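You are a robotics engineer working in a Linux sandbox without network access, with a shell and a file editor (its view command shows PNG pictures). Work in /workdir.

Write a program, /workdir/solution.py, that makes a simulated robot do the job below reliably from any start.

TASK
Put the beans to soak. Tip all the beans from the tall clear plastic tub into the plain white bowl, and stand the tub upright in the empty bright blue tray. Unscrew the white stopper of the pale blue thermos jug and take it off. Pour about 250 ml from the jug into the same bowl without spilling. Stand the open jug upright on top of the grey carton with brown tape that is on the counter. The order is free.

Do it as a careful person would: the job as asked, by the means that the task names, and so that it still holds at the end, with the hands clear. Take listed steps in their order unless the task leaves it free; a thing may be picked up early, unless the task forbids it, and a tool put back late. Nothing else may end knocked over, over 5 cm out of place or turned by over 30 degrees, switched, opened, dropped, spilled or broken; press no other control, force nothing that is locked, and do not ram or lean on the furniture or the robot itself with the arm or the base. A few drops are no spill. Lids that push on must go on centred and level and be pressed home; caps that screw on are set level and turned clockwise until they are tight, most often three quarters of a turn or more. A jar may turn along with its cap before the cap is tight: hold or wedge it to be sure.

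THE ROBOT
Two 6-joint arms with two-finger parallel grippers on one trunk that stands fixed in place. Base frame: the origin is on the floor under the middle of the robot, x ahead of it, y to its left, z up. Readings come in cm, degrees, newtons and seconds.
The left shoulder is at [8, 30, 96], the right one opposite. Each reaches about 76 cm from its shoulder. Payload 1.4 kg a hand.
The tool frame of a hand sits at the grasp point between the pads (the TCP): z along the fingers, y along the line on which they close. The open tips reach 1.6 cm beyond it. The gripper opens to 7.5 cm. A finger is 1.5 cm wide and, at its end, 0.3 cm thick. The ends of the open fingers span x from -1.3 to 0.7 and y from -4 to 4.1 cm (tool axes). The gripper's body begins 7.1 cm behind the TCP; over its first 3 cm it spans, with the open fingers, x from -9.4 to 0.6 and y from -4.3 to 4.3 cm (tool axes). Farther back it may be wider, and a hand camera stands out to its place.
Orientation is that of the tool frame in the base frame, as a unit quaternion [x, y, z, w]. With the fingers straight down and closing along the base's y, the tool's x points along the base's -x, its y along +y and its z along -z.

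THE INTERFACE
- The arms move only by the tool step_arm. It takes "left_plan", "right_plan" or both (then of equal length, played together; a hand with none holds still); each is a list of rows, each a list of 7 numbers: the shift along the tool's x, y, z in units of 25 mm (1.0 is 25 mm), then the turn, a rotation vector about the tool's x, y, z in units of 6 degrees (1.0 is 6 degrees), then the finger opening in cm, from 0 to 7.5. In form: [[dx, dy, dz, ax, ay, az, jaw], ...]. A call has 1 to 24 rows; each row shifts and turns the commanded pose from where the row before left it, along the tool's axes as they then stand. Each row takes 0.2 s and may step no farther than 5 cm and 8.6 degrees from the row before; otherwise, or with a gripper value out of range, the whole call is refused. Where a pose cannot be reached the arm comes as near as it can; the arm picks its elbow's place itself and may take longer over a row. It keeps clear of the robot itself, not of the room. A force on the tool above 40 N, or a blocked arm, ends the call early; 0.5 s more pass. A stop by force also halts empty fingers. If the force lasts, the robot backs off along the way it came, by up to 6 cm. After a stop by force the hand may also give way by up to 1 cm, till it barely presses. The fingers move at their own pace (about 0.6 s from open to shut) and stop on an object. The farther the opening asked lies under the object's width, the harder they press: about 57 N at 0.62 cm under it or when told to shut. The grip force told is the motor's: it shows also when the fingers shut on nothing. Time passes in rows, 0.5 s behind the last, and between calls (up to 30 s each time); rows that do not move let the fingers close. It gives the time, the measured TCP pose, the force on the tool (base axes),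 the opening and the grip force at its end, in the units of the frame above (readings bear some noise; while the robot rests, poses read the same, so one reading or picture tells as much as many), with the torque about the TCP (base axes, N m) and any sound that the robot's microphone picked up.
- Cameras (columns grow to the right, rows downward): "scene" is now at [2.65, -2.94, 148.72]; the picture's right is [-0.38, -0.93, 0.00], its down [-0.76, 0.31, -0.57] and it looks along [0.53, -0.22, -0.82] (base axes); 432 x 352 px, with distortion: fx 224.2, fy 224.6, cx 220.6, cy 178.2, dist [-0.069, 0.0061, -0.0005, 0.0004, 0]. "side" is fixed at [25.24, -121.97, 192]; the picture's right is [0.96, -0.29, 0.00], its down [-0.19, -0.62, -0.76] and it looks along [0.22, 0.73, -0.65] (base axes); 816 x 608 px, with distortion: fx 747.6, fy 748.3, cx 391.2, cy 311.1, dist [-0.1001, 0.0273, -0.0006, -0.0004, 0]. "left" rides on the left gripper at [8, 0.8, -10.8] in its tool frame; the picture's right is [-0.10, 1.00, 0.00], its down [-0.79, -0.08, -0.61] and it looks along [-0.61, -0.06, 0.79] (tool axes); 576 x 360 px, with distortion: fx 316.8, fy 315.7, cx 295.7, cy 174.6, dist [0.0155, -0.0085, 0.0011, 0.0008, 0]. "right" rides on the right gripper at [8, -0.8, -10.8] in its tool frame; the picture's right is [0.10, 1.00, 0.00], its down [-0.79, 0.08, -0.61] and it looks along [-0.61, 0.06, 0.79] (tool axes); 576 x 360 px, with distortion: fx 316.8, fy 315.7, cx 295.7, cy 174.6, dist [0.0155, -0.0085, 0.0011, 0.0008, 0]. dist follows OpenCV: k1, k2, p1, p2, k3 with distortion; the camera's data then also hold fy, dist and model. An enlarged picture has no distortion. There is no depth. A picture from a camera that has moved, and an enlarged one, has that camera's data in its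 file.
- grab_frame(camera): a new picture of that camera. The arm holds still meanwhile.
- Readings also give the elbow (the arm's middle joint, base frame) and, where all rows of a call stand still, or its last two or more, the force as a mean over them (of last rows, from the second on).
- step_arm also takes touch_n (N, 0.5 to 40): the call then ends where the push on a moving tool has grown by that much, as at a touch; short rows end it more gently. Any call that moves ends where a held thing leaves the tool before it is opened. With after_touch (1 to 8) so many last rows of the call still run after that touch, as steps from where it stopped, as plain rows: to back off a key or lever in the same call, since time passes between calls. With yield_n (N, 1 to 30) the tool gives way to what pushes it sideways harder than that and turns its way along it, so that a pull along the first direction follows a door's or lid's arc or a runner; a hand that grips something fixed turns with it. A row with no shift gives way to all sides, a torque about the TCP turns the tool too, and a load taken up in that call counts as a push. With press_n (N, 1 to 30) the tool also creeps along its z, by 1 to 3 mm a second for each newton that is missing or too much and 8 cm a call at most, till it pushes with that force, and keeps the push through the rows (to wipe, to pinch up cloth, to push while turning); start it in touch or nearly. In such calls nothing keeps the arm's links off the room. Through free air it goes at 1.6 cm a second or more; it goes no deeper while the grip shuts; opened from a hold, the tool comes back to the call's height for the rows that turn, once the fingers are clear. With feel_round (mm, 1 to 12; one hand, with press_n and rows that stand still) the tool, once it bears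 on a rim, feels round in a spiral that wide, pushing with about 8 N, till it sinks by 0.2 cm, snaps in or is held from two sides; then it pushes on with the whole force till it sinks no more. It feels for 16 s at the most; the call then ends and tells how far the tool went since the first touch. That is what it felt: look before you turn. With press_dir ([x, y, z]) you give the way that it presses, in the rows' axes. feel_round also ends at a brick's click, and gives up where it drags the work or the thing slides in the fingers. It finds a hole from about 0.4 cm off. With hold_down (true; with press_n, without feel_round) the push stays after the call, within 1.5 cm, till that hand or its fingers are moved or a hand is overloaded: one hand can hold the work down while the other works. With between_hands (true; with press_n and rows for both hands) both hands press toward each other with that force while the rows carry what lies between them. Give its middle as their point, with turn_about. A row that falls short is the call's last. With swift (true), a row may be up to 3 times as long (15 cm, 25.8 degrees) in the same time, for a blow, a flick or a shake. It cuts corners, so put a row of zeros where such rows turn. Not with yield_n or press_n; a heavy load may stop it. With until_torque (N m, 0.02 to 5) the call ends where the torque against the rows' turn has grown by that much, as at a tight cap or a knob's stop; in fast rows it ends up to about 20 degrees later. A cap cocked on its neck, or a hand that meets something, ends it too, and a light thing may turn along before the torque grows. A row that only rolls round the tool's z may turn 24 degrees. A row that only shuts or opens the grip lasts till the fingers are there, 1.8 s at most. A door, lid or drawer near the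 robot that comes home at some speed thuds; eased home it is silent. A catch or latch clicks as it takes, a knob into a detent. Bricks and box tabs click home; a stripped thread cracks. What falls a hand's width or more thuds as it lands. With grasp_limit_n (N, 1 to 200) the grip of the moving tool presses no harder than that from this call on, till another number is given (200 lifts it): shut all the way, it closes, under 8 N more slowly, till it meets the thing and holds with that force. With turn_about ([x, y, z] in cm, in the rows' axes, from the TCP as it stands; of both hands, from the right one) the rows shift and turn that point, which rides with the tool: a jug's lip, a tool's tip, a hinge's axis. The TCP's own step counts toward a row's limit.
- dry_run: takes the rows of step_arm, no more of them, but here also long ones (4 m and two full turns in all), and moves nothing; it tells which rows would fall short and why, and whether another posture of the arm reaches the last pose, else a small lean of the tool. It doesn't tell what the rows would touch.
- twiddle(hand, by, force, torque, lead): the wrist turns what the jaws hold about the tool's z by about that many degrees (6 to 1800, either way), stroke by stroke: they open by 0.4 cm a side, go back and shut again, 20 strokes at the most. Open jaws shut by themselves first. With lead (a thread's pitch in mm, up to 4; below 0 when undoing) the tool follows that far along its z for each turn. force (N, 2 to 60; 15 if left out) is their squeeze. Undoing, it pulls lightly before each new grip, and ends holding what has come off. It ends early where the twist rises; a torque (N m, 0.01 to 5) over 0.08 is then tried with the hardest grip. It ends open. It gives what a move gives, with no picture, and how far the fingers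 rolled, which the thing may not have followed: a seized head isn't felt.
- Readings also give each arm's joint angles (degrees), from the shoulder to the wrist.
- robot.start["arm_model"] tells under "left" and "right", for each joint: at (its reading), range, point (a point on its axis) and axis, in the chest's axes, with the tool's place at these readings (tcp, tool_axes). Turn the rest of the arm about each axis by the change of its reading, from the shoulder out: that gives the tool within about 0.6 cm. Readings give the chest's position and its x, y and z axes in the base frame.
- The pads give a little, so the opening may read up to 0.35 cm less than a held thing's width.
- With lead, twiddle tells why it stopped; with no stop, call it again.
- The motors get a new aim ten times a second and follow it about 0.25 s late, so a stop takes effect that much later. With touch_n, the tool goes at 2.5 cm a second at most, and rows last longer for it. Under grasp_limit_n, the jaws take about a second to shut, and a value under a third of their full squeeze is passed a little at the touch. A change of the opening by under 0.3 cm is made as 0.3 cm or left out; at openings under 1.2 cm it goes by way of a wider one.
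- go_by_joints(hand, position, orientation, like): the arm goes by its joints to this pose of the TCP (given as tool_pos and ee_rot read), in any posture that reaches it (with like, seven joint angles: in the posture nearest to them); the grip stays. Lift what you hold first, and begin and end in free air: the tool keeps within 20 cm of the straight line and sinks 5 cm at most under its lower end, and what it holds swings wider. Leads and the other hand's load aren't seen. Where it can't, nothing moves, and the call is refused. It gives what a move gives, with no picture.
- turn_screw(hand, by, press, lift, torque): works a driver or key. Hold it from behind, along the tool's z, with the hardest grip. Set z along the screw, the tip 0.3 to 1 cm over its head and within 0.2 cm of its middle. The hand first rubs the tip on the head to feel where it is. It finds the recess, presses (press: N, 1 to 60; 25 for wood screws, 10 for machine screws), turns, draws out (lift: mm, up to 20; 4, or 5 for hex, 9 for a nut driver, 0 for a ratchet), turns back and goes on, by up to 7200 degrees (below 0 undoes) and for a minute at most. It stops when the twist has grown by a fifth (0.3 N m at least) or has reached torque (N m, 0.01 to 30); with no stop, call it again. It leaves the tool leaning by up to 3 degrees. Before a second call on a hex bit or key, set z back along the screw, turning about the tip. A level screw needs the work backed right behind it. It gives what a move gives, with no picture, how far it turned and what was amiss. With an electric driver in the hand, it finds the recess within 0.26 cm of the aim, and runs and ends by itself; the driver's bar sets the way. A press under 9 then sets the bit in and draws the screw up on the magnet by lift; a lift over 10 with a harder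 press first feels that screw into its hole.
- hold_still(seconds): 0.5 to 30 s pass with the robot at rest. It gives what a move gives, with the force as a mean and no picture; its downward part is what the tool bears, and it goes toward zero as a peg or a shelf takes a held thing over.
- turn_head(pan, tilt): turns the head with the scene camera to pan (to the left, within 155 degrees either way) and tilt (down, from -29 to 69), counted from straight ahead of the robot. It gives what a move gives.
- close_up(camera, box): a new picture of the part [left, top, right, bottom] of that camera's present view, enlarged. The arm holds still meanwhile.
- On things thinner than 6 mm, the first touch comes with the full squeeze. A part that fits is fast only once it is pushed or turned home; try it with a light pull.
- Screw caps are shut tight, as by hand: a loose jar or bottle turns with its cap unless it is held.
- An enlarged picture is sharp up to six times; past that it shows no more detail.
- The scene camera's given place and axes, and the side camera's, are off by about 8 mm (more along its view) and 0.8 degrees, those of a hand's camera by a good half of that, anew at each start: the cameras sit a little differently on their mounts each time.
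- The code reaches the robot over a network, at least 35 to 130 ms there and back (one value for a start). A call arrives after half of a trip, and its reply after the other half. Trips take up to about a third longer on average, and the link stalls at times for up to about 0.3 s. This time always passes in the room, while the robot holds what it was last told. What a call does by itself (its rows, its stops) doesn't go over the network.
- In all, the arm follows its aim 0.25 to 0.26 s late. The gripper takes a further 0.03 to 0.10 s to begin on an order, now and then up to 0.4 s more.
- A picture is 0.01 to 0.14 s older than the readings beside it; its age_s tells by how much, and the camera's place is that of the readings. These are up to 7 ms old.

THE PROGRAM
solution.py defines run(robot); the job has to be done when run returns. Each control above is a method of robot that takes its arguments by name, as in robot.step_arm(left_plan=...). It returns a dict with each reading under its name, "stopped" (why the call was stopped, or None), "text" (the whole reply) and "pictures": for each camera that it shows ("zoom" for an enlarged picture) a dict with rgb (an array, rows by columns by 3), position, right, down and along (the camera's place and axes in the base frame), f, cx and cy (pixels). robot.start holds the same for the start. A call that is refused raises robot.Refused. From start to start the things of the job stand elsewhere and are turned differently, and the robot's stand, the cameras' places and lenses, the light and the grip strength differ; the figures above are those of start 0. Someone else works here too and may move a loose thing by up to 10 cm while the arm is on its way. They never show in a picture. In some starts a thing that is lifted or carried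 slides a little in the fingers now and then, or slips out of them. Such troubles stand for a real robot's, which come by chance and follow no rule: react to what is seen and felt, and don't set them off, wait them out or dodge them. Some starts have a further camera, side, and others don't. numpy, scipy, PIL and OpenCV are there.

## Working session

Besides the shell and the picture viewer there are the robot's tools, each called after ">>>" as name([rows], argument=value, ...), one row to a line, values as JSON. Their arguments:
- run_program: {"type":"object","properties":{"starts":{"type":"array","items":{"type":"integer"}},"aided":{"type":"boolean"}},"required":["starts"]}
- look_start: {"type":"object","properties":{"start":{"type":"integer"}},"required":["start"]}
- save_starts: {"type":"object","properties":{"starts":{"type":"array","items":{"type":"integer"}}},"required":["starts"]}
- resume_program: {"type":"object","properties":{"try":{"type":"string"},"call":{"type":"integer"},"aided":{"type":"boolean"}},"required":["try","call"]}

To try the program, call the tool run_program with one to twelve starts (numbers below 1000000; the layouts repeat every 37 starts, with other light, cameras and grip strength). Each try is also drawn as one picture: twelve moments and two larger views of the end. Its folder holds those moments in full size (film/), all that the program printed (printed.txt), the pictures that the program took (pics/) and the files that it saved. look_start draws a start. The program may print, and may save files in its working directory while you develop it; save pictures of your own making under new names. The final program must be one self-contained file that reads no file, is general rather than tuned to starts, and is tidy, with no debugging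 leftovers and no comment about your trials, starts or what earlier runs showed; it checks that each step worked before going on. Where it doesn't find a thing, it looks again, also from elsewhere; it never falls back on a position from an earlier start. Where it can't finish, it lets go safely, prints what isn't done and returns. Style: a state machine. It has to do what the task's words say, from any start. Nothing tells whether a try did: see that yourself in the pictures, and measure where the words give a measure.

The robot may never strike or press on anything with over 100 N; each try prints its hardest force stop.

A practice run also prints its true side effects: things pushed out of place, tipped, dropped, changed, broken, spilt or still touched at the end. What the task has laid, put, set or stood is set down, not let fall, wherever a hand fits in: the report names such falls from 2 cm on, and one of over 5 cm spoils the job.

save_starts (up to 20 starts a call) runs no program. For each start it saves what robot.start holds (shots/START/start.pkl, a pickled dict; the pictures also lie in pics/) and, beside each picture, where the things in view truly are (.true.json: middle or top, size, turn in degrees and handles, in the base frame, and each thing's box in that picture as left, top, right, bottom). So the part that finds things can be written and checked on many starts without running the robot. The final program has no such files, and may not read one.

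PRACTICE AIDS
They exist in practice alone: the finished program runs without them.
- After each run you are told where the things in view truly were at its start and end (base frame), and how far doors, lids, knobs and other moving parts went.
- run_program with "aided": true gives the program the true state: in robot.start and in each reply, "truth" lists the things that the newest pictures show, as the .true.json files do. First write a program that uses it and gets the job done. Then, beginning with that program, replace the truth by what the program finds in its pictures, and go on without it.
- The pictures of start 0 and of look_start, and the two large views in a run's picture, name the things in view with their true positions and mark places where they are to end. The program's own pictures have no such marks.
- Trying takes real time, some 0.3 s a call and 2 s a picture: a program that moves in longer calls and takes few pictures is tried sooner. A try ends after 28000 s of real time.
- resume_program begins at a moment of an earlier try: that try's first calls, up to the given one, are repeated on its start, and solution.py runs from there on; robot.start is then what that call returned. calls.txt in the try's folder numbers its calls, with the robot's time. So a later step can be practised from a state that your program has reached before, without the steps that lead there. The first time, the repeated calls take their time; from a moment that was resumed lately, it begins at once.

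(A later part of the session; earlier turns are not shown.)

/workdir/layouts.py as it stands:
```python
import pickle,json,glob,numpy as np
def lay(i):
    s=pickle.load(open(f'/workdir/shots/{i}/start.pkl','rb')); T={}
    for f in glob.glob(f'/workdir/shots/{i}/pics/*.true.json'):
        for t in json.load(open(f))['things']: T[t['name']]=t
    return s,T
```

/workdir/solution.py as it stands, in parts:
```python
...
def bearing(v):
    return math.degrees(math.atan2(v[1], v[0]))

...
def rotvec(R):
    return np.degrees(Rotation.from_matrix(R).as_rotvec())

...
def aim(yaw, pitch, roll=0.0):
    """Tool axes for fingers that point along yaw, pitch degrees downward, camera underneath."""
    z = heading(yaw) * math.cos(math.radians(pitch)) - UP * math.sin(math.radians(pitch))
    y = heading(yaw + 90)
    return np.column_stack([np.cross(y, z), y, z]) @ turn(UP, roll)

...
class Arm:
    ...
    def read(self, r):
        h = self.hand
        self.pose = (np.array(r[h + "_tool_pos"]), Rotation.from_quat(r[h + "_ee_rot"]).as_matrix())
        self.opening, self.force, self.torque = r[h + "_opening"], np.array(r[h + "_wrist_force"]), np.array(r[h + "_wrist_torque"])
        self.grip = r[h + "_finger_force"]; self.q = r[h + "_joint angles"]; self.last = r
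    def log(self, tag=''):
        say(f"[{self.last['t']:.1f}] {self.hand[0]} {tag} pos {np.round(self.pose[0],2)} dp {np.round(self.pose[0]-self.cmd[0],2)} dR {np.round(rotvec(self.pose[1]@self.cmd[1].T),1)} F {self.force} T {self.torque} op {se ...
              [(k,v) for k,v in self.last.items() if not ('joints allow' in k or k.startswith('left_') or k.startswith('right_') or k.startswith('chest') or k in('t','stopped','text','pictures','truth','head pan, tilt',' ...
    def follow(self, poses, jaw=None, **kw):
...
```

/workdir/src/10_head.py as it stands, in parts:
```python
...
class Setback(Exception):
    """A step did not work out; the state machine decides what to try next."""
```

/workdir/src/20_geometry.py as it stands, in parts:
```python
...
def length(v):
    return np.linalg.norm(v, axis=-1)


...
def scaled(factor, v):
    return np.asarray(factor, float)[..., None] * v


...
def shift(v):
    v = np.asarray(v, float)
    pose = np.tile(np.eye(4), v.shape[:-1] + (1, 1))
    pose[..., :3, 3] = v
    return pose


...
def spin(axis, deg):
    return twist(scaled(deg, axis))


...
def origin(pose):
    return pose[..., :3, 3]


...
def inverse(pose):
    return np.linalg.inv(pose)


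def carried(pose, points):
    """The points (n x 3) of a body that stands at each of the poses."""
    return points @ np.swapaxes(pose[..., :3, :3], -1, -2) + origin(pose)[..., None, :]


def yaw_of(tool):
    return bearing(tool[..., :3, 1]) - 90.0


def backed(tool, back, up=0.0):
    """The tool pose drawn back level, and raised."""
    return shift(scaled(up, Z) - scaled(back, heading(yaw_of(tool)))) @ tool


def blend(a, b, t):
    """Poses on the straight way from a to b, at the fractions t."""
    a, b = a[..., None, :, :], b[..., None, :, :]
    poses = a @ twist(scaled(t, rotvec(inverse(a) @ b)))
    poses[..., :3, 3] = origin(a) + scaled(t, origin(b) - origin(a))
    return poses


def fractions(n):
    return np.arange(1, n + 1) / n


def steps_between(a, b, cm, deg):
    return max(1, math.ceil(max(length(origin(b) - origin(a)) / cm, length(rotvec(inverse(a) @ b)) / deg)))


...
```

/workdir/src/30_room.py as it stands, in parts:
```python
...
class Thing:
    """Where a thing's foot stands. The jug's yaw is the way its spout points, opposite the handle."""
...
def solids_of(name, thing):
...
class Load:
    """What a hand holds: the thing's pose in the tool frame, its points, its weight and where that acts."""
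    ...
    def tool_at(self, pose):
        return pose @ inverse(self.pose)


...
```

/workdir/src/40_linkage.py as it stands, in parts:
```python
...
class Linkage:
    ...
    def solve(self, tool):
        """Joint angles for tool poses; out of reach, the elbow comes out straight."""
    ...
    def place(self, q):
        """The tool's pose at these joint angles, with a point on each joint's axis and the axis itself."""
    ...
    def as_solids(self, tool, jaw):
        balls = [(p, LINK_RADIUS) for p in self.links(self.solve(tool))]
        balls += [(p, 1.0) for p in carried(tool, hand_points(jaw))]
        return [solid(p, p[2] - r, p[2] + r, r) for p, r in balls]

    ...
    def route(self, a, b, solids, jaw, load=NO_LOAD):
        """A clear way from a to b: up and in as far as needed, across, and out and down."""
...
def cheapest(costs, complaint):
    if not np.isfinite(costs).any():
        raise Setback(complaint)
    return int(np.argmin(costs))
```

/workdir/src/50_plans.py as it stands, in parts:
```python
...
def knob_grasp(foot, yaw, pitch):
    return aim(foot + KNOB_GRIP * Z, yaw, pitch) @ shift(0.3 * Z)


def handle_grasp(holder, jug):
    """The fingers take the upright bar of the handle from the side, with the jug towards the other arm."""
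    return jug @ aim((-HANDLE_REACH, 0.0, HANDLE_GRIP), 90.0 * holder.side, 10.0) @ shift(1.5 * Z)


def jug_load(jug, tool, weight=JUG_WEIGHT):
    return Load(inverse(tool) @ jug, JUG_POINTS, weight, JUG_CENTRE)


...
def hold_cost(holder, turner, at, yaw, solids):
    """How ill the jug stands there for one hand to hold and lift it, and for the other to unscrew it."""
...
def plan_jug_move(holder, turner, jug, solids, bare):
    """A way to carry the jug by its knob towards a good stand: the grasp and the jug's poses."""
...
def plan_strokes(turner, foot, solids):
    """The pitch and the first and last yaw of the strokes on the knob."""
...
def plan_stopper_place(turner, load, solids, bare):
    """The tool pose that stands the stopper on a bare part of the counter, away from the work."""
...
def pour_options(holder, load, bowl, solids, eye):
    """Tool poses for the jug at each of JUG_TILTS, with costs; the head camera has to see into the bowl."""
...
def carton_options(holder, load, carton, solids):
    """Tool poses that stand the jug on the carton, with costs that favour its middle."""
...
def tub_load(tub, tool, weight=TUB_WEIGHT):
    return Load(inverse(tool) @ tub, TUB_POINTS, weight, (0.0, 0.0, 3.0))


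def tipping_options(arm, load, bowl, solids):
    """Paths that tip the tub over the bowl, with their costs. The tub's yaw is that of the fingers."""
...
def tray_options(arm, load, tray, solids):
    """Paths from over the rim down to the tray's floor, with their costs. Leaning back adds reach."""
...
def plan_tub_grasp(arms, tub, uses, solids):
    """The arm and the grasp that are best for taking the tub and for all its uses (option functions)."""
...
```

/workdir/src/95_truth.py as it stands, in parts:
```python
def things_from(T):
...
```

```bash
cd /workdir; cat > src/60_arm.py <<'E'
# ---------------------------------------------------------------- driving an arm

class Arm(Linkage):
    """Drives one arm. Its joints are soft, so the command leads the goal by the load's sag and by a trim."""

    def __init__(self, robot, hand):
        super().__init__(hand)
        self.robot = robot
        self.read(robot.start)
        self.command = self.goal = self.pose
        self.trim = np.zeros(6)
        self.load = NO_LOAD
        self.jaw = WIDE_JAW
        self.squeeze = None
        self.home = aim((15.0, 62.0 * self.side, 112.0), 72.0 * self.side, 30.0)

    def read(self, reply):
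        self.pose = shift(reply[f"{self.hand}_tool_pos"])
        self.pose[:3, :3] = Rotation.from_quat(reply[f"{self.hand}_ee_rot"]).as_matrix()
        self.opening = reply[f"{self.hand}_opening"]

    @property
    def held(self):
        """The pose of what the hand holds."""
        return self.pose @ self.load.pose

    def follow(self, goals, share=1.0):
        """Go through the goals, one a row, bearing that share of the load's weight."""
        goals = np.asarray(goals)
        q = self.solve(goals)
        q = q + scaled(self.load.weight * np.asarray(share), self.sag(q, self.load)) + self.trim
        rows = []
        for target in self.place(np.clip(q, JOINT_LOW, JOINT_HIGH))[0]:
            for pose in blend(self.command, target, fractions(steps_between(self.command, target, 4.8, 8.4))):
                step = inverse(self.command) @ pose
                rows.append([float(v) for v in (*origin(step) / 2.5, *rotvec(step) / 6.0, self.jaw)])
                self.command = pose
        self.goal = goals[-1]
        options = {"grasp_limit_n": self.squeeze} if self.squeeze else {}
        self.squeeze = None
        for first in range(0, len(rows), 24):
            reply = self.robot.step_arm(**{f"{self.hand}_plan": rows[first:first + 24]}, **options)
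            self.read(reply)
            if reply["stopped"]:
                self.command = self.goal = self.pose
                raise Setback(f"the {self.hand} arm was stopped: {reply['stopped']}")

    def glide(self, goal, cm=1.5, deg=4.0):
        self.follow(blend(self.goal, goal, fractions(steps_between(self.goal, goal, cm, deg))))

    def travel(self, goal, solids):
        path = self.route(self.goal, goal, solids + FURNITURE, self.jaw, self.load)
        self.follow(path if self.load.weight else path[::-2][::-1])

    def miss(self):
        return length(origin(self.pose) - origin(self.goal))

    def settle(self, within=0.3, tries=3):
        """Trim the command until the tool rests at its goal."""
        for _ in range(tries):
            if self.miss() < within and length(rotvec(inverse(self.pose) @ self.goal)) < 5.0 * within:
                return
            self.trim = np.clip(self.trim + self.solve(self.goal) - self.solve(self.pose), -4.0, 4.0)
            self.follow([self.goal])

    def relax(self, share=1.0, times=1):
        """Stop pushing against what the hand holds or touches."""
        for _ in range(times):
            self.follow([self.pose], share)

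    def set_jaw(self, jaw, squeeze=None):
        self.jaw, self.squeeze = jaw, squeeze
        self.follow([self.goal] * 3)

    def lift(self, load, rise):
        """Take up a load and raise it. Its weight is found from how far the arm stays behind."""
        self.load = load
        goal = shift(rise * Z) @ self.goal
        self.follow(blend(self.goal, goal, fractions(8)), fractions(8))
        give = np.radians(self.sag(self.solve(goal), load)) ** 2 @ STIFFNESS * 100.0
        for _ in range(6):
            wanted, reached = carried(np.stack([goal, self.pose]) @ load.pose, np.array([load.centre]))[:, 0, 2]
            if abs(wanted - reached) < 0.4:
                break
            load.weight = float(np.clip(load.weight + (wanted - reached) / give, 0.1, 15.0))
            self.follow([goal] * 2)
        self.settle(0.4, 2)

    def land(self, goal):
        """Lower the load on to what is under the goal, and take the hand's push and pull off it."""
        self.glide(shift(1.5 * Z) @ goal)
        self.settle(0.4, 2)
        self.glide(shift(0.3 * Z) @ goal, 0.4)
        self.follow([self.goal] * 8, 1.0 - fractions(8))
        self.load = replace(self.load, weight=0.0)
        for depth in (0.8, 1.8, 2.8):
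            self.glide(shift(-depth * Z) @ goal, 0.5)
            if origin(self.pose)[2] - origin(self.goal)[2] > 0.7:
                break
        self.relax(times=2)

    def release(self, jaw):
        self.load = NO_LOAD
        self.set_jaw(jaw)


E
cat > src/80_job.py <<'E'
# ---------------------------------------------------------------- the job

class Job:
    """The state machine. Each state does one step, checks it, and returns the next state."""

    def __init__(self, robot):
        self.robot = robot
        self.left, self.right = Arm(robot, "left"), Arm(robot, "right")
        self.holder = self.turner = self.tipper = None
        self.eyes = Eyes(robot)
        self.things = {}

    def solids(self, arm, *skip):
        """What the arm has to keep clear of: the things but those named, and the other arm."""
        other = self.left if arm is self.right else self.right
        things = [s for name, thing in self.things.items() if name not in skip for s in solids_of(name, thing)]
        return things + (other.as_solids(other.pose, other.opening) if other.goal is not other.home else [])

    def park(self, arm):
        if arm.goal is not arm.home:
            arm.travel(arm.home, self.solids(arm))
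            arm.goal = arm.home

    def close_in(self, arm, name, part, grasp, jaw, rise=1.0):
        """Bring the open hand to the grasp, steering by its own camera."""
        thing = self.things[name]
        arm.jaw = jaw
        arm.travel(backed(grasp, STAND_OFF, rise), self.solids(arm))
        for back in (3.5, 0.0):
            arm.settle()
            seen = self.eyes.sight(arm, part, thing)
            grasp = shift(seen.at - thing.at) @ grasp
            self.things[name] = thing = seen
            arm.glide(backed(grasp, back), 1.0)
        arm.settle(0.3, 1)
        self.eyes.sight(arm, part, thing)

    def unfold(self):
        self.things = self.eyes.survey()
        for arm in (self.left, self.right):
            self.park(arm)
        return self.survey

    def survey(self):
        self.things = self.eyes.survey()
        costs = []
        for arm in (self.left, self.right):
            load = jug_load(np.eye(4), handle_grasp(arm, np.eye(4)), JUG_WEIGHT + 1.0)
            solids = self.solids(arm, "jug")
            costs.append(pour_options(arm, load, self.things["bowl"], solids, self.eyes.head)[1].min()
                         + carton_options(arm, replace(load, weight=10.5), self.things["carton"], solids)[1].min())
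        self.holder, self.turner = (self.left, self.right)[::1 if costs[0] < costs[1] + 0.3 else -1]
        return self.turn_jug

    def turn_jug(self):
        arm, jug, solids = self.holder, self.things["jug"], self.solids(self.holder, "jug")
        if hold_cost(arm, self.turner, jug.at[None], np.array([jug.yaw]), solids)[0] < 1.2:
            return self.hold_jug
        grasp, path = plan_jug_move(arm, self.turner, jug, solids, self.eyes.bare)
        self.close_in(arm, "jug", "knob", grasp, KNOB_JAW)
        arm.set_jaw(0.0, 200)
        arm.relax()
        jug = self.things["jug"]
        arm.lift(jug_load(jug.pose, arm.pose, 9.0), 1.5)
        path = shift(scaled(np.linspace(1.0, 0.0, len(path)), jug.at + 1.5 * Z - origin(path[0]))) @ path
        tools = arm.load.tool_at(path)
        n = steps_between(tools[0], tools[1], 1.2, 4.0) + 1
        arm.follow(blend(tools[:-1], tools[1:], fractions(n)).reshape(-1, 4, 4))
        arm.land(shift(-1.5 * Z) @ tools[-1])
        self.things["jug"] = Thing(origin(arm.held) * (1, 1, 0) + COUNTER * Z, bearing(arm.held[:3, 0]))
        arm.release(KNOB_JAW)
        arm.glide(backed(arm.goal, 6.0, 2.0))
        self.park(arm)
        self.things = self.eyes.survey()
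        return self.turn_jug

    def hold_jug(self):
        arm = self.holder
        self.close_in(arm, "jug", "handle", handle_grasp(arm, self.things["jug"].pose), HANDLE_JAW)
        arm.set_jaw(0.0, 200)
        arm.relax(times=3)
        return self.unscrew

    def unscrew(self):
        arm, jug = self.turner, self.things["jug"]
        pitch, first, last = plan_strokes(arm, jug.at, self.solids(arm, "jug") + solids_of("jug", jug)[3:])
        middle = (first + last) / 2
        self.close_in(arm, "jug", "knob", knob_grasp(jug.at, middle, pitch), KNOB_JAW)
        foot, self.things["jug"] = self.things["jug"].at, jug
        t = fractions(math.ceil((last - first) / 7.0))
        start = middle
        for stroke in range(16):
            arm.set_jaw(2.5, 200)
            gripped = arm.pose
            arm.follow(knob_grasp(foot + scaled(2.5 * t, Z), start + t * (last - start), pitch))
            if origin(arm.pose)[2] - origin(gripped)[2] > 1.3:
                break
            foot = foot + (last - start) / 900.0 * Z
            arm.follow([knob_grasp(foot, last, pitch)])
            arm.set_jaw(KNOB_JAW)
            arm.follow(knob_grasp(foot, last + t * (first - last), pitch))
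            arm.settle(0.4, 1)
            start = first
        else:
            raise Setback("the stopper does not come loose")
        stopper = shift(foot + (KNOB_TOP - STOPPER_HEIGHT) * Z)
        arm.load = Load(inverse(knob_grasp(foot, last, pitch)) @ stopper, STOPPER_POINTS)
        arm.follow(knob_grasp(foot + scaled(2.5 + 2.5 * fractions(6), Z), last - 30.0 * fractions(6), pitch))
        return self.stow_stopper

    def stow_stopper(self):
        arm = self.turner
        self.eyes.sight(arm, "held", self.things["jug"])
        goal = plan_stopper_place(arm, arm.load, self.solids(arm), self.eyes.bare)
        arm.travel(backed(goal, 0.0, 5.0), self.solids(arm))
        arm.land(goal)
        self.things["stopper"] = Thing(origin(arm.held) * (1, 1, 0) + COUNTER * Z)
        arm.release(WIDE_JAW)
        arm.glide(backed(arm.goal, 4.0, 4.0))
        self.park(arm)
        return self.pour_water

    def pour_water(self):
        arm = self.holder
        self.things.update({n: t for n, t in self.eyes.survey().items() if n != "jug"})
        arm.lift(jug_load(self.things.pop("jug").pose, arm.pose, 9.0), 2.5)
        paths, costs = pour_options(arm, arm.load, self.things["bowl"], self.solids(arm), self.eyes.head)
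        path = paths[cheapest(costs, "the jug does not reach the bowl")]
        self.eyes.water(self.things["bowl"], arm)
        arm.travel(path[0], self.solids(arm))
        arm.settle(0.5, 2)
        pour_experiment(self, arm, path)
        return self.place_jug

    def place_jug(self):
        arm = self.holder
        tools, costs = carton_options(arm, arm.load, self.things["carton"], self.solids(arm))
        goal = tools[cheapest(costs, "the jug does not reach the carton")]
        arm.travel(backed(goal, 0.0, 4.0), self.solids(arm))
        self.eyes.survey()
        arm.land(goal)
        arm.relax(times=2)
        self.things["jug"] = Thing(origin(arm.held), bearing(arm.held[:3, 0]))
        arm.release(HANDLE_JAW)
        arm.glide(backed(arm.goal, STAND_OFF), 1.0)
        self.park(arm)
        return self.take_tub

    def take_tub(self):
        self.things.update(self.eyes.survey())
        solids = self.solids(self.left, "tub")
        uses = [lambda arm, load: tipping_options(arm, load, self.things["bowl"], solids),
                lambda arm, load: tray_options(arm, load, self.things["tray"], solids)]
        arm, grasp = plan_tub_grasp((self.right, self.left), self.things["tub"], uses, solids)
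        self.tipper = arm
        self.close_in(arm, "tub", "tub", grasp, WIDE_JAW, 2.0)
        arm.set_jaw(0.0, 20)
        arm.set_jaw(0.0)
        arm.relax()
        tub = shift(self.things.pop("tub").at) @ spin(Z, yaw_of(arm.pose))
        arm.load = tub_load(tub, arm.pose)
        arm.glide(backed(arm.goal, 0.0, 4.0), 1.0)
        self.eyes.sight(arm, "held", None)
        return self.tip_beans

    def tip_beans(self):
        arm = self.tipper
        paths, costs = tipping_options(arm, arm.load, self.things["bowl"], self.solids(arm))
        path = paths[cheapest(costs, "the tub does not reach the bowl")]
        arm.travel(path[0], self.solids(arm))
        arm.settle(0.4, 2)
        self.eyes.water(self.things["bowl"], arm)
        for a, b in zip(path, path[1:]):
            arm.follow(blend(a, b, fractions(5)))
            self.eyes.sight(arm, "held", None)
        arm.follow([arm.goal] * 8)
        self.eyes.sight(arm, "held", None)
        self.eyes.water(self.things["bowl"], arm)
        arm.load.weight = 0.3
        arm.follow(blend(path[:0:-1], path[-2::-1], fractions(2)).reshape(-1, 4, 4))
        return self.place_tub

    def place_tub(self):
        arm = self.tipper
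        paths, costs = tray_options(arm, arm.load, self.things["tray"], self.solids(arm))
        path = paths[cheapest(costs, "the tub does not reach the tray")]
        arm.travel(path[0], self.solids(arm))
        arm.settle(0.4, 2)
        self.eyes.survey()
        self.eyes.sight(arm, "held", None)
        arm.glide(path[1])
        arm.land(path[2])
        self.things["tub"] = Thing(origin(arm.held))
        arm.release(WIDE_JAW)
        arm.glide(backed(arm.goal, 6.0, 3.0), 1.0)
        self.park(arm)
        self.eyes.survey()
        return None

    def run(self):
        state = self.unfold
        while state:
            state = state()


def run(robot):
    Job(robot).run()
E
cat > src/96_aided.py <<'E'
import pickle, traceback, time, os
np.set_printoptions(precision=2, suppress=True, linewidth=220)
LOG = open('log.txt', 'w', buffering=1)
def say(*a): print(*a, file=LOG)
JOB = []
def keep(tag, r, **extra):
    keep.n = getattr(keep, 'n', 0) + 1
    os.makedirs('data', exist_ok=True)
    pic = dict(next(iter(r['pictures'].values()))); rgb = pic.pop('rgb')
    pic['png'] = cv2.imencode('.png', rgb)[1].tobytes()
    job = JOB[0]
    pickle.dump(dict(tag=tag, pic=pic, truth=r.get('truth'), left=job.left.pose, right=job.right.pose, jaws=(job.left.opening, job.right.opening),
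                     things={n: (t.at, t.yaw) for n, t in job.things.items()}, **extra), open(f'data/{keep.n:03d}_{tag}.pkl', 'wb'))
def tr(r): return {t['name']: t for t in r.get('truth', [])}
def brief(r, *names):
    return ' '.join(f"{n.split()[-1]} {t.get('centre', t.get('top'))} y{t.get('yaw', 0):.0f} t{t.get('tilt', 0)}" for n, t in tr(r).items() if n in names)
def box_of(pic, p, half):
    d = np.array(p, float) - pic['position']
    x, y, z = d @ pic['right'], d @ pic['down'], d @ pic['along']
    r2 = (x * x + y * y) / z / z; k = 1 + pic['dist'][0] * r2 + pic['dist'][1] * r2 * r2
    u, v, h = pic['cx'] + pic['f'] * x / z * k, pic['cy'] + pic['fy'] * y / z * k, pic['f'] * half / z
    H, W = pic['rgb'].shape[:2]
    b = [int(max(0, u - h)), int(max(0, v - h)), int(min(W, u + h)), int(min(H, v + h))]
    return b if b[2] - b[0] > 10 and b[3] - b[1] > 10 else None
class Eyes:
    def __init__(self, robot):
        self.robot = robot; self.scene = robot.start['pictures']['scene']; self.head = np.array(self.scene['position']); self.n = 0
    def truth(self):
        return self.robot.grab_frame(camera='side')
    def survey(self):
        self.n += 1
        r = self.robot.grab_frame(camera='scene'); keep('survey', r); self.scene = r['pictures']['scene']
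        T = tr(self.truth()); T.update(tr(r)); out = things_from(T)
        say('   survey', ' '.join(f'{n} {t.at} {t.yaw:.0f}' for n, t in out.items()), brief(r, 'thermos stopper'))
        if self.n in (2, 3):
            for n, t in out.items():
                b = box_of(self.scene, t.at + (13 if n == 'jug' else 5) * Z, {'jug': 20, 'tub': 11, 'bowl': 14}.get(n, 23))
                if b: keep('zoom_' + n, self.robot.close_up(camera='scene', box=b))
        return out
    def bare(self, at, r): return np.ones(len(at), bool)
    def sight(self, arm, part, thing):
        r = self.robot.grab_frame(camera=arm.hand); keep(f'{arm.hand}_{part}', r, load=arm.load.pose)
        say('   sight', part, brief(r, 'thermos jug', 'thermos stopper') if part in ('knob', 'handle') else brief(r, 'bean tub', 'thermos stopper'))
        if part == 'held': return
        seen = things_from(tr(r)).get('tub' if part == 'tub' else 'jug')
        return seen or thing
    def water(self, bowl, arm):
        r = self.robot.close_up(camera='scene', box=box_of(self.scene, bowl.at + 6 * Z, 12)); keep('water', r, held=arm.held)
        say('   water', keep.n, 'tilt read %.1f' % np.degrees(np.arccos(arm.held[2, 2])), brief(r, 'thermos jug', 'bean tub'))
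def pour_experiment(job, arm, path):
    def at(th):
        k = min(int((th - 45) // 5), len(path) - 2); return blend(path[k], path[k + 1], np.array([(th - 45) / 5 - k]))[0]
    last = 45
    for th in [50, 55, 60, 63, 66, 69, 72, 74, 76, 78, 80, 82, 84, 86]:
        arm.follow([at(t) for t in np.linspace(last, th, 3)[1:]]); last = th
        job.eyes.water(job.things['bowl'], arm)
    arm.follow([at(t) for t in np.arange(last, 44.9, -4)] + [at(45)])
    job.eyes.water(job.things['bowl'], arm)
    arm.lift(arm.load, 0.0) if False else arm.settle(0.5, 2)
_follow = Arm.follow
def follow(self, goals, share=1.0):
    orig = self.robot.step_arm
    class P:
        def step_arm(_, **kw):
            r = orig(**kw); P.r = r
            notes = [k for k in r if 'reach' in k or 'sound' in k or 'heard' in k or 'clear' in k]
            if notes: say('     NOTE', [(k, r[k]) for k in notes])
            return r
    robot, self.robot = self.robot, P()
    try: _follow(self, goals, share)
    finally:
        self.robot = robot
        lag = self.solve(self.command) - self.solve(self.pose)
        say(f"[{P.r['t']:.1f}] {self.hand[0]} n{len(goals)} at {origin(self.pose)} err {origin(self.pose) - origin(self.goal)} {np.round(rotvec(self.pose @ inverse(self.goal)), 1)} lag {np.round(lag, 1)} W {self.load.weight:.1f} op {self.opening} F {P.r[self.hand + '_wrist_force']}")
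Arm.follow = follow
def run(robot):
    job = Job(robot); JOB.append(job); state = job.unfold
    try:
        while state:
            say('==', state.__name__); state = state()
    except Exception:
        say(traceback.format_exc()); print(traceback.format_exc()[-300:])
E
cat > build.sh <<'E'
#!/bin/bash
cd /workdir; cat $(for n in "$@"; do ls src/${n}_*.py; done) > solution.py; python -m py_compile solution.py && wc -l solution.py
E
chmod +x build.sh; ./build.sh 10 20 30 40 50 60 80 95 96; df -h . | tail -1
cat > fake.py <<'E'
"""kinematic stand-in robot for catching plain bugs"""
import sys,os,numpy as np,pickle
from layouts import lay
os.makedirs('/tmp/fk',exist_ok=True); os.chdir('/tmp/fk')
exec(open('/workdir/solution.py').read())
class Robot:
    class Refused(Exception): pass
    def __init__(s,i):
        s.start,s.T=lay(i); s.t=0; s.p={}
        for h in('left','right'):
            T=shift(s.start[h+'_tool_pos']); T[:3,:3]=Rotation.from_quat(s.start[h+'_ee_rot']).as_matrix(); s.p[h]=T
        s.j={'left':7.5,'right':7.5}
    def rep(s):
        r=dict(t=s.t,stopped=None,truth=list(s.T.values()))
        for h,T in s.p.items():
            a=getattr(JOB[0],h); T=a.goal
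            r.update({h+'_tool_pos':origin(T).tolist(),h+'_ee_rot':Rotation.from_matrix(T[:3,:3]).as_quat().tolist(),h+'_opening':s.j[h],h+'_wrist_force':[0,0,0]})
        return r
    def step_arm(s,left_plan=None,right_plan=None,**k):
        h='left' if left_plan else 'right'; rows=left_plan or right_plan; assert len(rows)<=24
        for r in rows:
            assert np.linalg.norm(r[:3])<=2 and np.linalg.norm(r[3:6])<=8.6/6; s.t+=.2; s.j[h]=r[6]
        s.t+=.6; return s.rep()
    def grab_frame(s,camera): return dict(pictures={camera:s.start['pictures'][camera]},truth=list(s.T.values()))
    def close_up(s,camera,box): return s.grab_frame(camera)
r=Robot(int(sys.argv[1])); run(r); print(r.t)
E
python fake.py 1; grep -n "==" /tmp/fk/log.txt
```

```text
985 solution.py
/dev/vda        252G  1.7G   80G   3% /
170.79999999999882
1:== unfold
5:== survey
7:== turn_jug
8:== hold_jug
19:== unscrew
29:== stow_stopper
43:== pour_water
78:== place_jug
94:== take_tub
107:== tip_beans
134:== place_tub
```

>>> run_program(starts=[1,0,14,21], aided=true)

```text
start 1: the program ran to its end; ended at 183 s after 110 calls; force stops 1, the hardest at 40 N; side effects: thermos/cap is still touched; thermos is still touched; picture: runs/011_start1/film.png
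truly, at the start (base frame, cm): bean tub middle [50.7, -47.7, 90.5], turned -157.0 degrees; noodle bowl middle [50.1, -25.0, 89.2], turned -78.0 degrees; blue tray top [87.9, -25.4, 85.3], turned -83.0 degrees; thermos jug middle [43.3, 8.4, 97.1], turned 52.0 degrees; spare straw carton middle [73.7, 8.6, 89.5], turned -97.0 degrees; tool drawer middle [50.6, -53.8, 70.4], slid to 0.0 (shut 0.0, open 33.0); thermos stopper middle [41.5, 6.0, 109.3], turned 52.0 degrees; bag drawer middle [50.7, 54.0, 70.5], slid to 0.0 (shut 0.0, open 33.0); sponge middle [62.0, 53.0, 86.6]; kettle switch middle [61.6, -60.2, 88.8], turned to 0.0 degrees (shut 0.0, open 14.0); stock drawer middle [50.6, 2.7, 70.4], slid to 0.0 (shut 0.0, open 33.0); large preserved egg middle [48.8, 70.4, 92.5], turned -95.0 degrees; small preserved egg middle [53.7, 71.7, 87.2], turned 90.0 degrees; kettle middle [71.5, -61.3, 96.4], turned -110.0 degrees; kettle base middle [72.6, -58.3, 86.1], turned -110.0 degrees
truly, at the end (base frame, cm): bean tub middle [50.7, -47.7, 90.5], turned -157.0 degrees; noodle bowl middle [50.1, -25.0, 89.2], turned -78.0 degrees; blue tray top [87.9, -25.4, 85.3], turned -83.0 degrees; thermos jug middle [42.6, 6.9, 97.1], turned 47.0 degrees; spare straw carton middle [73.7, 8.6, 89.5], turned -97.0 degrees; thermos stopper middle [38.4, -61.5, 88.4], turned 72.0 degrees; tool drawer middle [50.6, -53.8, 70.4], slid to 0.0 (shut 0.0, open 33.0); kettle switch middle [61.6, -60.2, 88.8], turned to 0.0 degrees (shut 0.0, open 14.0); stock drawer middle [50.6, 2.7, 70.4], slid to 0.0 (shut 0.0, open 33.0); kettle middle [71.5, -61.3, 96.4], turned -110.0 degrees; kettle base middle [72.6, -58.3, 86.1], turned -110.0 degrees; kettle lid middle [72.5, -58.7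, 106.5], turned to -0.0 degrees (shut 0.0, open 82.0); sponge middle [62.0, 53.0, 86.6]
truly, parts that move: tool drawer slides from 0 (shut) to 330 (open) mm: 0 at the start, 0 to 0 on the way, 0 at the end; bag drawer slides from 0 (shut) to 330 (open) mm: 0 at the start, 0 to 0 on the way, 0 at the end; kettle switch turns from 0 (shut) to 14 (open) degrees: 0 at the start, 0 to 0 on the way, 0 at the end; stock drawer slides from 0 (shut) to 330 (open) mm: 0 at the start, 0 to 0 on the way, 0 at the end; large egg box lid turns from 0 (shut) to 170 (open) degrees: -0 at the start, -0 to -0 on the way, -0 at the end; kettle lid turns from 0 (shut) to 82 (open) degrees: -0 at the start, -0 to -0 on the way, -0 at the end
ne 627, in follow
    raise Setback(f"the {self.hand} arm was stopped: {reply['stopped']}")
<run_path>.Setback: the right arm was stopped: stopped in row 3 (right hand): the force on the tool passed its limit at 40 N (the readings are from after the stop); the commanded pose is now the measured one

start 0: the program ran to its end; ended at 167 s after 129 calls; force stops 0; side effects: thermos is still touched; picture: runs/011_start0/film.png
truly, at the start (base frame, cm): bean tub middle [39.2, -58.2, 90.5], turned 23.0 degrees; noodle bowl middle [48.4, -33.1, 89.2], turned -16.0 degrees; blue tray top [86.9, -23.8, 85.3], turned 86.0 degrees; thermos jug middle [45.4, 3.0, 97.1], turned 108.0 degrees; spare straw carton middle [67.1, 8.0, 89.5], turned -101.0 degrees; bag drawer middle [50.7, 54.0, 70.5], slid to 0.0 (shut 0.0, open 33.0); sponge middle [62.0, 53.0, 86.6]; tool drawer middle [50.6, -53.8, 70.4], slid to 0.0 (shut 0.0, open 33.0); stock drawer middle [50.6, 2.7, 70.4], slid to 0.0 (shut 0.0, open 33.0); thermos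 stopper middle [46.3, 0.2, 109.3], turned 108.0 degrees; kettle switch middle [61.6, -60.2, 88.8], turned to 0.0 degrees (shut 0.0, open 14.0)
truly, at the end (base frame, cm): bean tub middle [39.2, -58.2, 90.5], turned 23.0 degrees; noodle bowl middle [48.4, -33.1, 89.2], turned -16.0 degrees; blue tray top [86.9, -23.8, 85.3], turned 86.0 degrees; thermos jug middle [45.0, -3.6, 97.4], turned -40.0 degrees; spare straw carton middle [67.1, 8.0, 89.5], turned -101.0 degrees; thermos stopper middle [43.1, -1.1, 109.6], turned -40.0 degrees; stock drawer middle [50.6, 2.7, 70.4], slid to 0.0 (shut 0.0, open 33.0); blue tray middle [86.9, -23.8, 88.7], turned 86.0 degrees; wiping cloth middle [38.1, 81.6, 86.5], its own corners [[35.0, 78.1, 85.3], [29.4, 86.3, 86.4], [40.9, 93.8, 86.6], [39.4, 74.0, 87.4]], 48% lying open; large preserved egg middle [48.8, 70.4, 92.5], turned -95.0 degrees; large preserved egg middle [49.3, 75.8, 92.5], turned 85.0 degrees; large preserved egg middle [49.7, 81.2, 92.5], turned -96.0 degrees; small preserved egg middle [48.5, 76.8, 87.2], turned 89.0 degrees
truly, parts that move: bag drawer slides from 0 (shut) to 330 (open) mm: 0 at the start, 0 to 0 on the way, 0 at the end; tool drawer slides from 0 (shut) to 330 (open) mm: 0 at the start, 0 to 0 on the way, 0 at the end; stock drawer slides from 0 (shut) to 330 (open) mm: 0 at the start, 0 to 0 on the way, 0 at the end; kettle switch turns from 0 (shut) to 14 (open) degrees: 0 at the start, 0 to 0 on the way, 0 at the end
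are)
         ~~~~~~~^^^^^^^^^^^^^^^^^^^^
  File "solution.py", line 627, in follow
    raise Setback(f"the {self.hand} arm was stopped: {reply['stopped']}")
<run_path>.Setback: the right arm was stopped: stopped in row 2 (right hand): the arm was blocked; the commanded pose is now the measured one

start 14: the program ran to its end; ended at 119 s after 98 calls; force stops 0; side effects: thermos/cap is still touched; thermos is still touched; picture: runs/011_start14/film.png
truly, at the start (base frame, cm): bean tub middle [37.0, -28.8, 90.5], turned 117.0 degrees; noodle bowl middle [42.8, -7.5, 89.2], turned -153.0 degrees; blue tray top [79.4, -7.9, 85.3], turned -171.0 degrees; thermos jug middle [44.3, 18.2, 97.1], turned -135.0 degrees; spare straw carton middle [70.9, 38.1, 89.5], turned 57.0 degrees; kettle switch middle [61.6, -40.2, 88.8], turned to 0.0 degrees (shut 0.0, open 14.0); tool drawer middle [50.6, -33.8, 70.4], slid to 0.0 (shut 0.0, open 33.0); kettle base middle [72.6, -38.3, 86.1], turned -110.0 degrees; kettle middle [71.5, -41.3, 96.4], turned -110.0 degrees; thermos stopper middle [46.4, 20.3, 109.3], turned -135.0 degrees; stock drawer middle [50.6, 22.7, 70.4], slid to 0.0 (shut 0.0, open 33.0); kettle lid middle [72.5, -38.7, 106.5], turned to -0.0 degrees (shut 0.0, open 82.0); blue tray middle [79.4, -7.9, 88.7], turned -171.0 degrees
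truly, at the end (base frame, cm): bean tub middle [37.0, -28.8, 90.5], turned 117.0 degrees; noodle bowl middle [42.8, -7.5, 89.2], turned -153.0 degrees; blue tray top [79.4, -7.9, 85.3], turned -171.0 degrees; thermos jug middle [46.5, 24.3, 97.3], turned 70.0 degrees; spare straw carton middle [70.9, 38.1, 89.5], turned 57.0 degrees; thermos stopper middle [45.9, 22.1, 109.6], turned 70.0 degrees; stock drawer middle [50.6, 22.7, 70.4], slid to 0.0 (shut 0.0, open 33.0); sponge middle [62.0, 73.0, 86.6]
truly, parts that move: kettle switch turns from 0 (shut) to 14 (open) degrees: 0 at the start, 0 to 0 on the way, 0 at the end; tool drawer slides from 0 (shut) to 330 (open) mm: 0 at the start, 0 to 0 on the way, 0 at the end; stock drawer slides from 0 (shut) to 330 (open) mm: 0 at the start, 0 to 0 on the way, 0 at the end; kettle lid turns from 0 (shut) to 82 (open) degrees: -0 at the start, -0 to -0 on the way, -0 at the end
     ~~~~~~~^^^^^^^^^^^^^^^^^^^^
  File "solution.py", line 627, in follow
    raise Setback(f"the {self.hand} arm was stopped: {reply['stopped']}")
<run_path>.Setback: the right arm was stopped: stopped in row 5 (right hand): the held thing left the tool; the commanded pose is now the measured one

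start 21: the program ran to its end; ended at 188 s after 129 calls; force stops 0; side effects: thermos is still touched; picture: runs/011_start21/film.png
truly, at the start (base frame, cm): bean tub middle [48.6, -14.5, 90.5], turned -82.0 degrees; noodle bowl middle [49.5, 12.1, 89.2], turned 180.0 degrees; blue tray top [84.1, 17.5, 85.3], turned -174.0 degrees; thermos jug middle [45.5, 47.9, 97.1], turned -65.0 degrees; spare straw carton middle [70.1, 53.8, 89.5], turned 105.0 degrees; kettle switch middle [61.6, -20.2, 88.8], turned to 0.0 degrees (shut 0.0, open 14.0); stock drawer middle [50.6, 42.7, 70.4], slid to 0.0 (shut 0.0, open 33.0); tool drawer middle [50.6, -13.8, 70.4], slid to 0.0 (shut 0.0, open 33.0); thermos stopper middle [44.3, 50.6, 109.3], turned -65.0 degrees; kettle middle [71.5, -21.3, 96.4], turned -110.0 degrees; kettle base middle [72.6, -18.3, 86.1], turned -110.0 degrees; kettle lid middle [72.5, -18.7, 106.5], turned to -0.0 degrees (shut 0.0, open 82.0)
truly, at the end (base frame, cm): bean tub middle [48.6, -14.5, 90.5], turned -82.0 degrees; noodle bowl middle [49.5, 12.1, 89.2], turned 180.0 degrees; blue tray top [84.1, 17.5, 85.3], turned -174.0 degrees; thermos jug middle [38.9, 29.3, 97.1], turned 61.0 degrees; spare straw carton middle [70.1, 53.8, 89.5], turned 105.0 degrees; thermos stopper middle [37.5, 26.7, 109.9], turned -101.0 degrees; stock drawer middle [50.6, 42.7, 70.4], slid to 0.0 (shut 0.0, open 33.0)
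truly, parts that move: kettle switch turns from 0 (shut) to 14 (open) degrees: 0 at the start, 0 to 0 on the way, 0 at the end; stock drawer slides from 0 (shut) to 330 (open) mm: 0 at the start, 0 to 0 on the way, 0 at the end; tool drawer slides from 0 (shut) to 330 (open) mm: 0 at the start, 0 to 0 on the way, 0 at the end; kettle lid turns from 0 (shut) to 82 (open) degrees: -0 at the start, -0 to -0 on the way, -0 at the end
     ~~~~~~~^^^^^^^^^^^^^^^^^^^^
  File "solution.py", line 627, in follow
    raise Setback(f"the {self.hand} arm was stopped: {reply['stopped']}")
<run_path>.Setback: the right arm was stopped: stopped in row 1 (right hand): the held thing left the tool; the commanded pose is now the measured one
```

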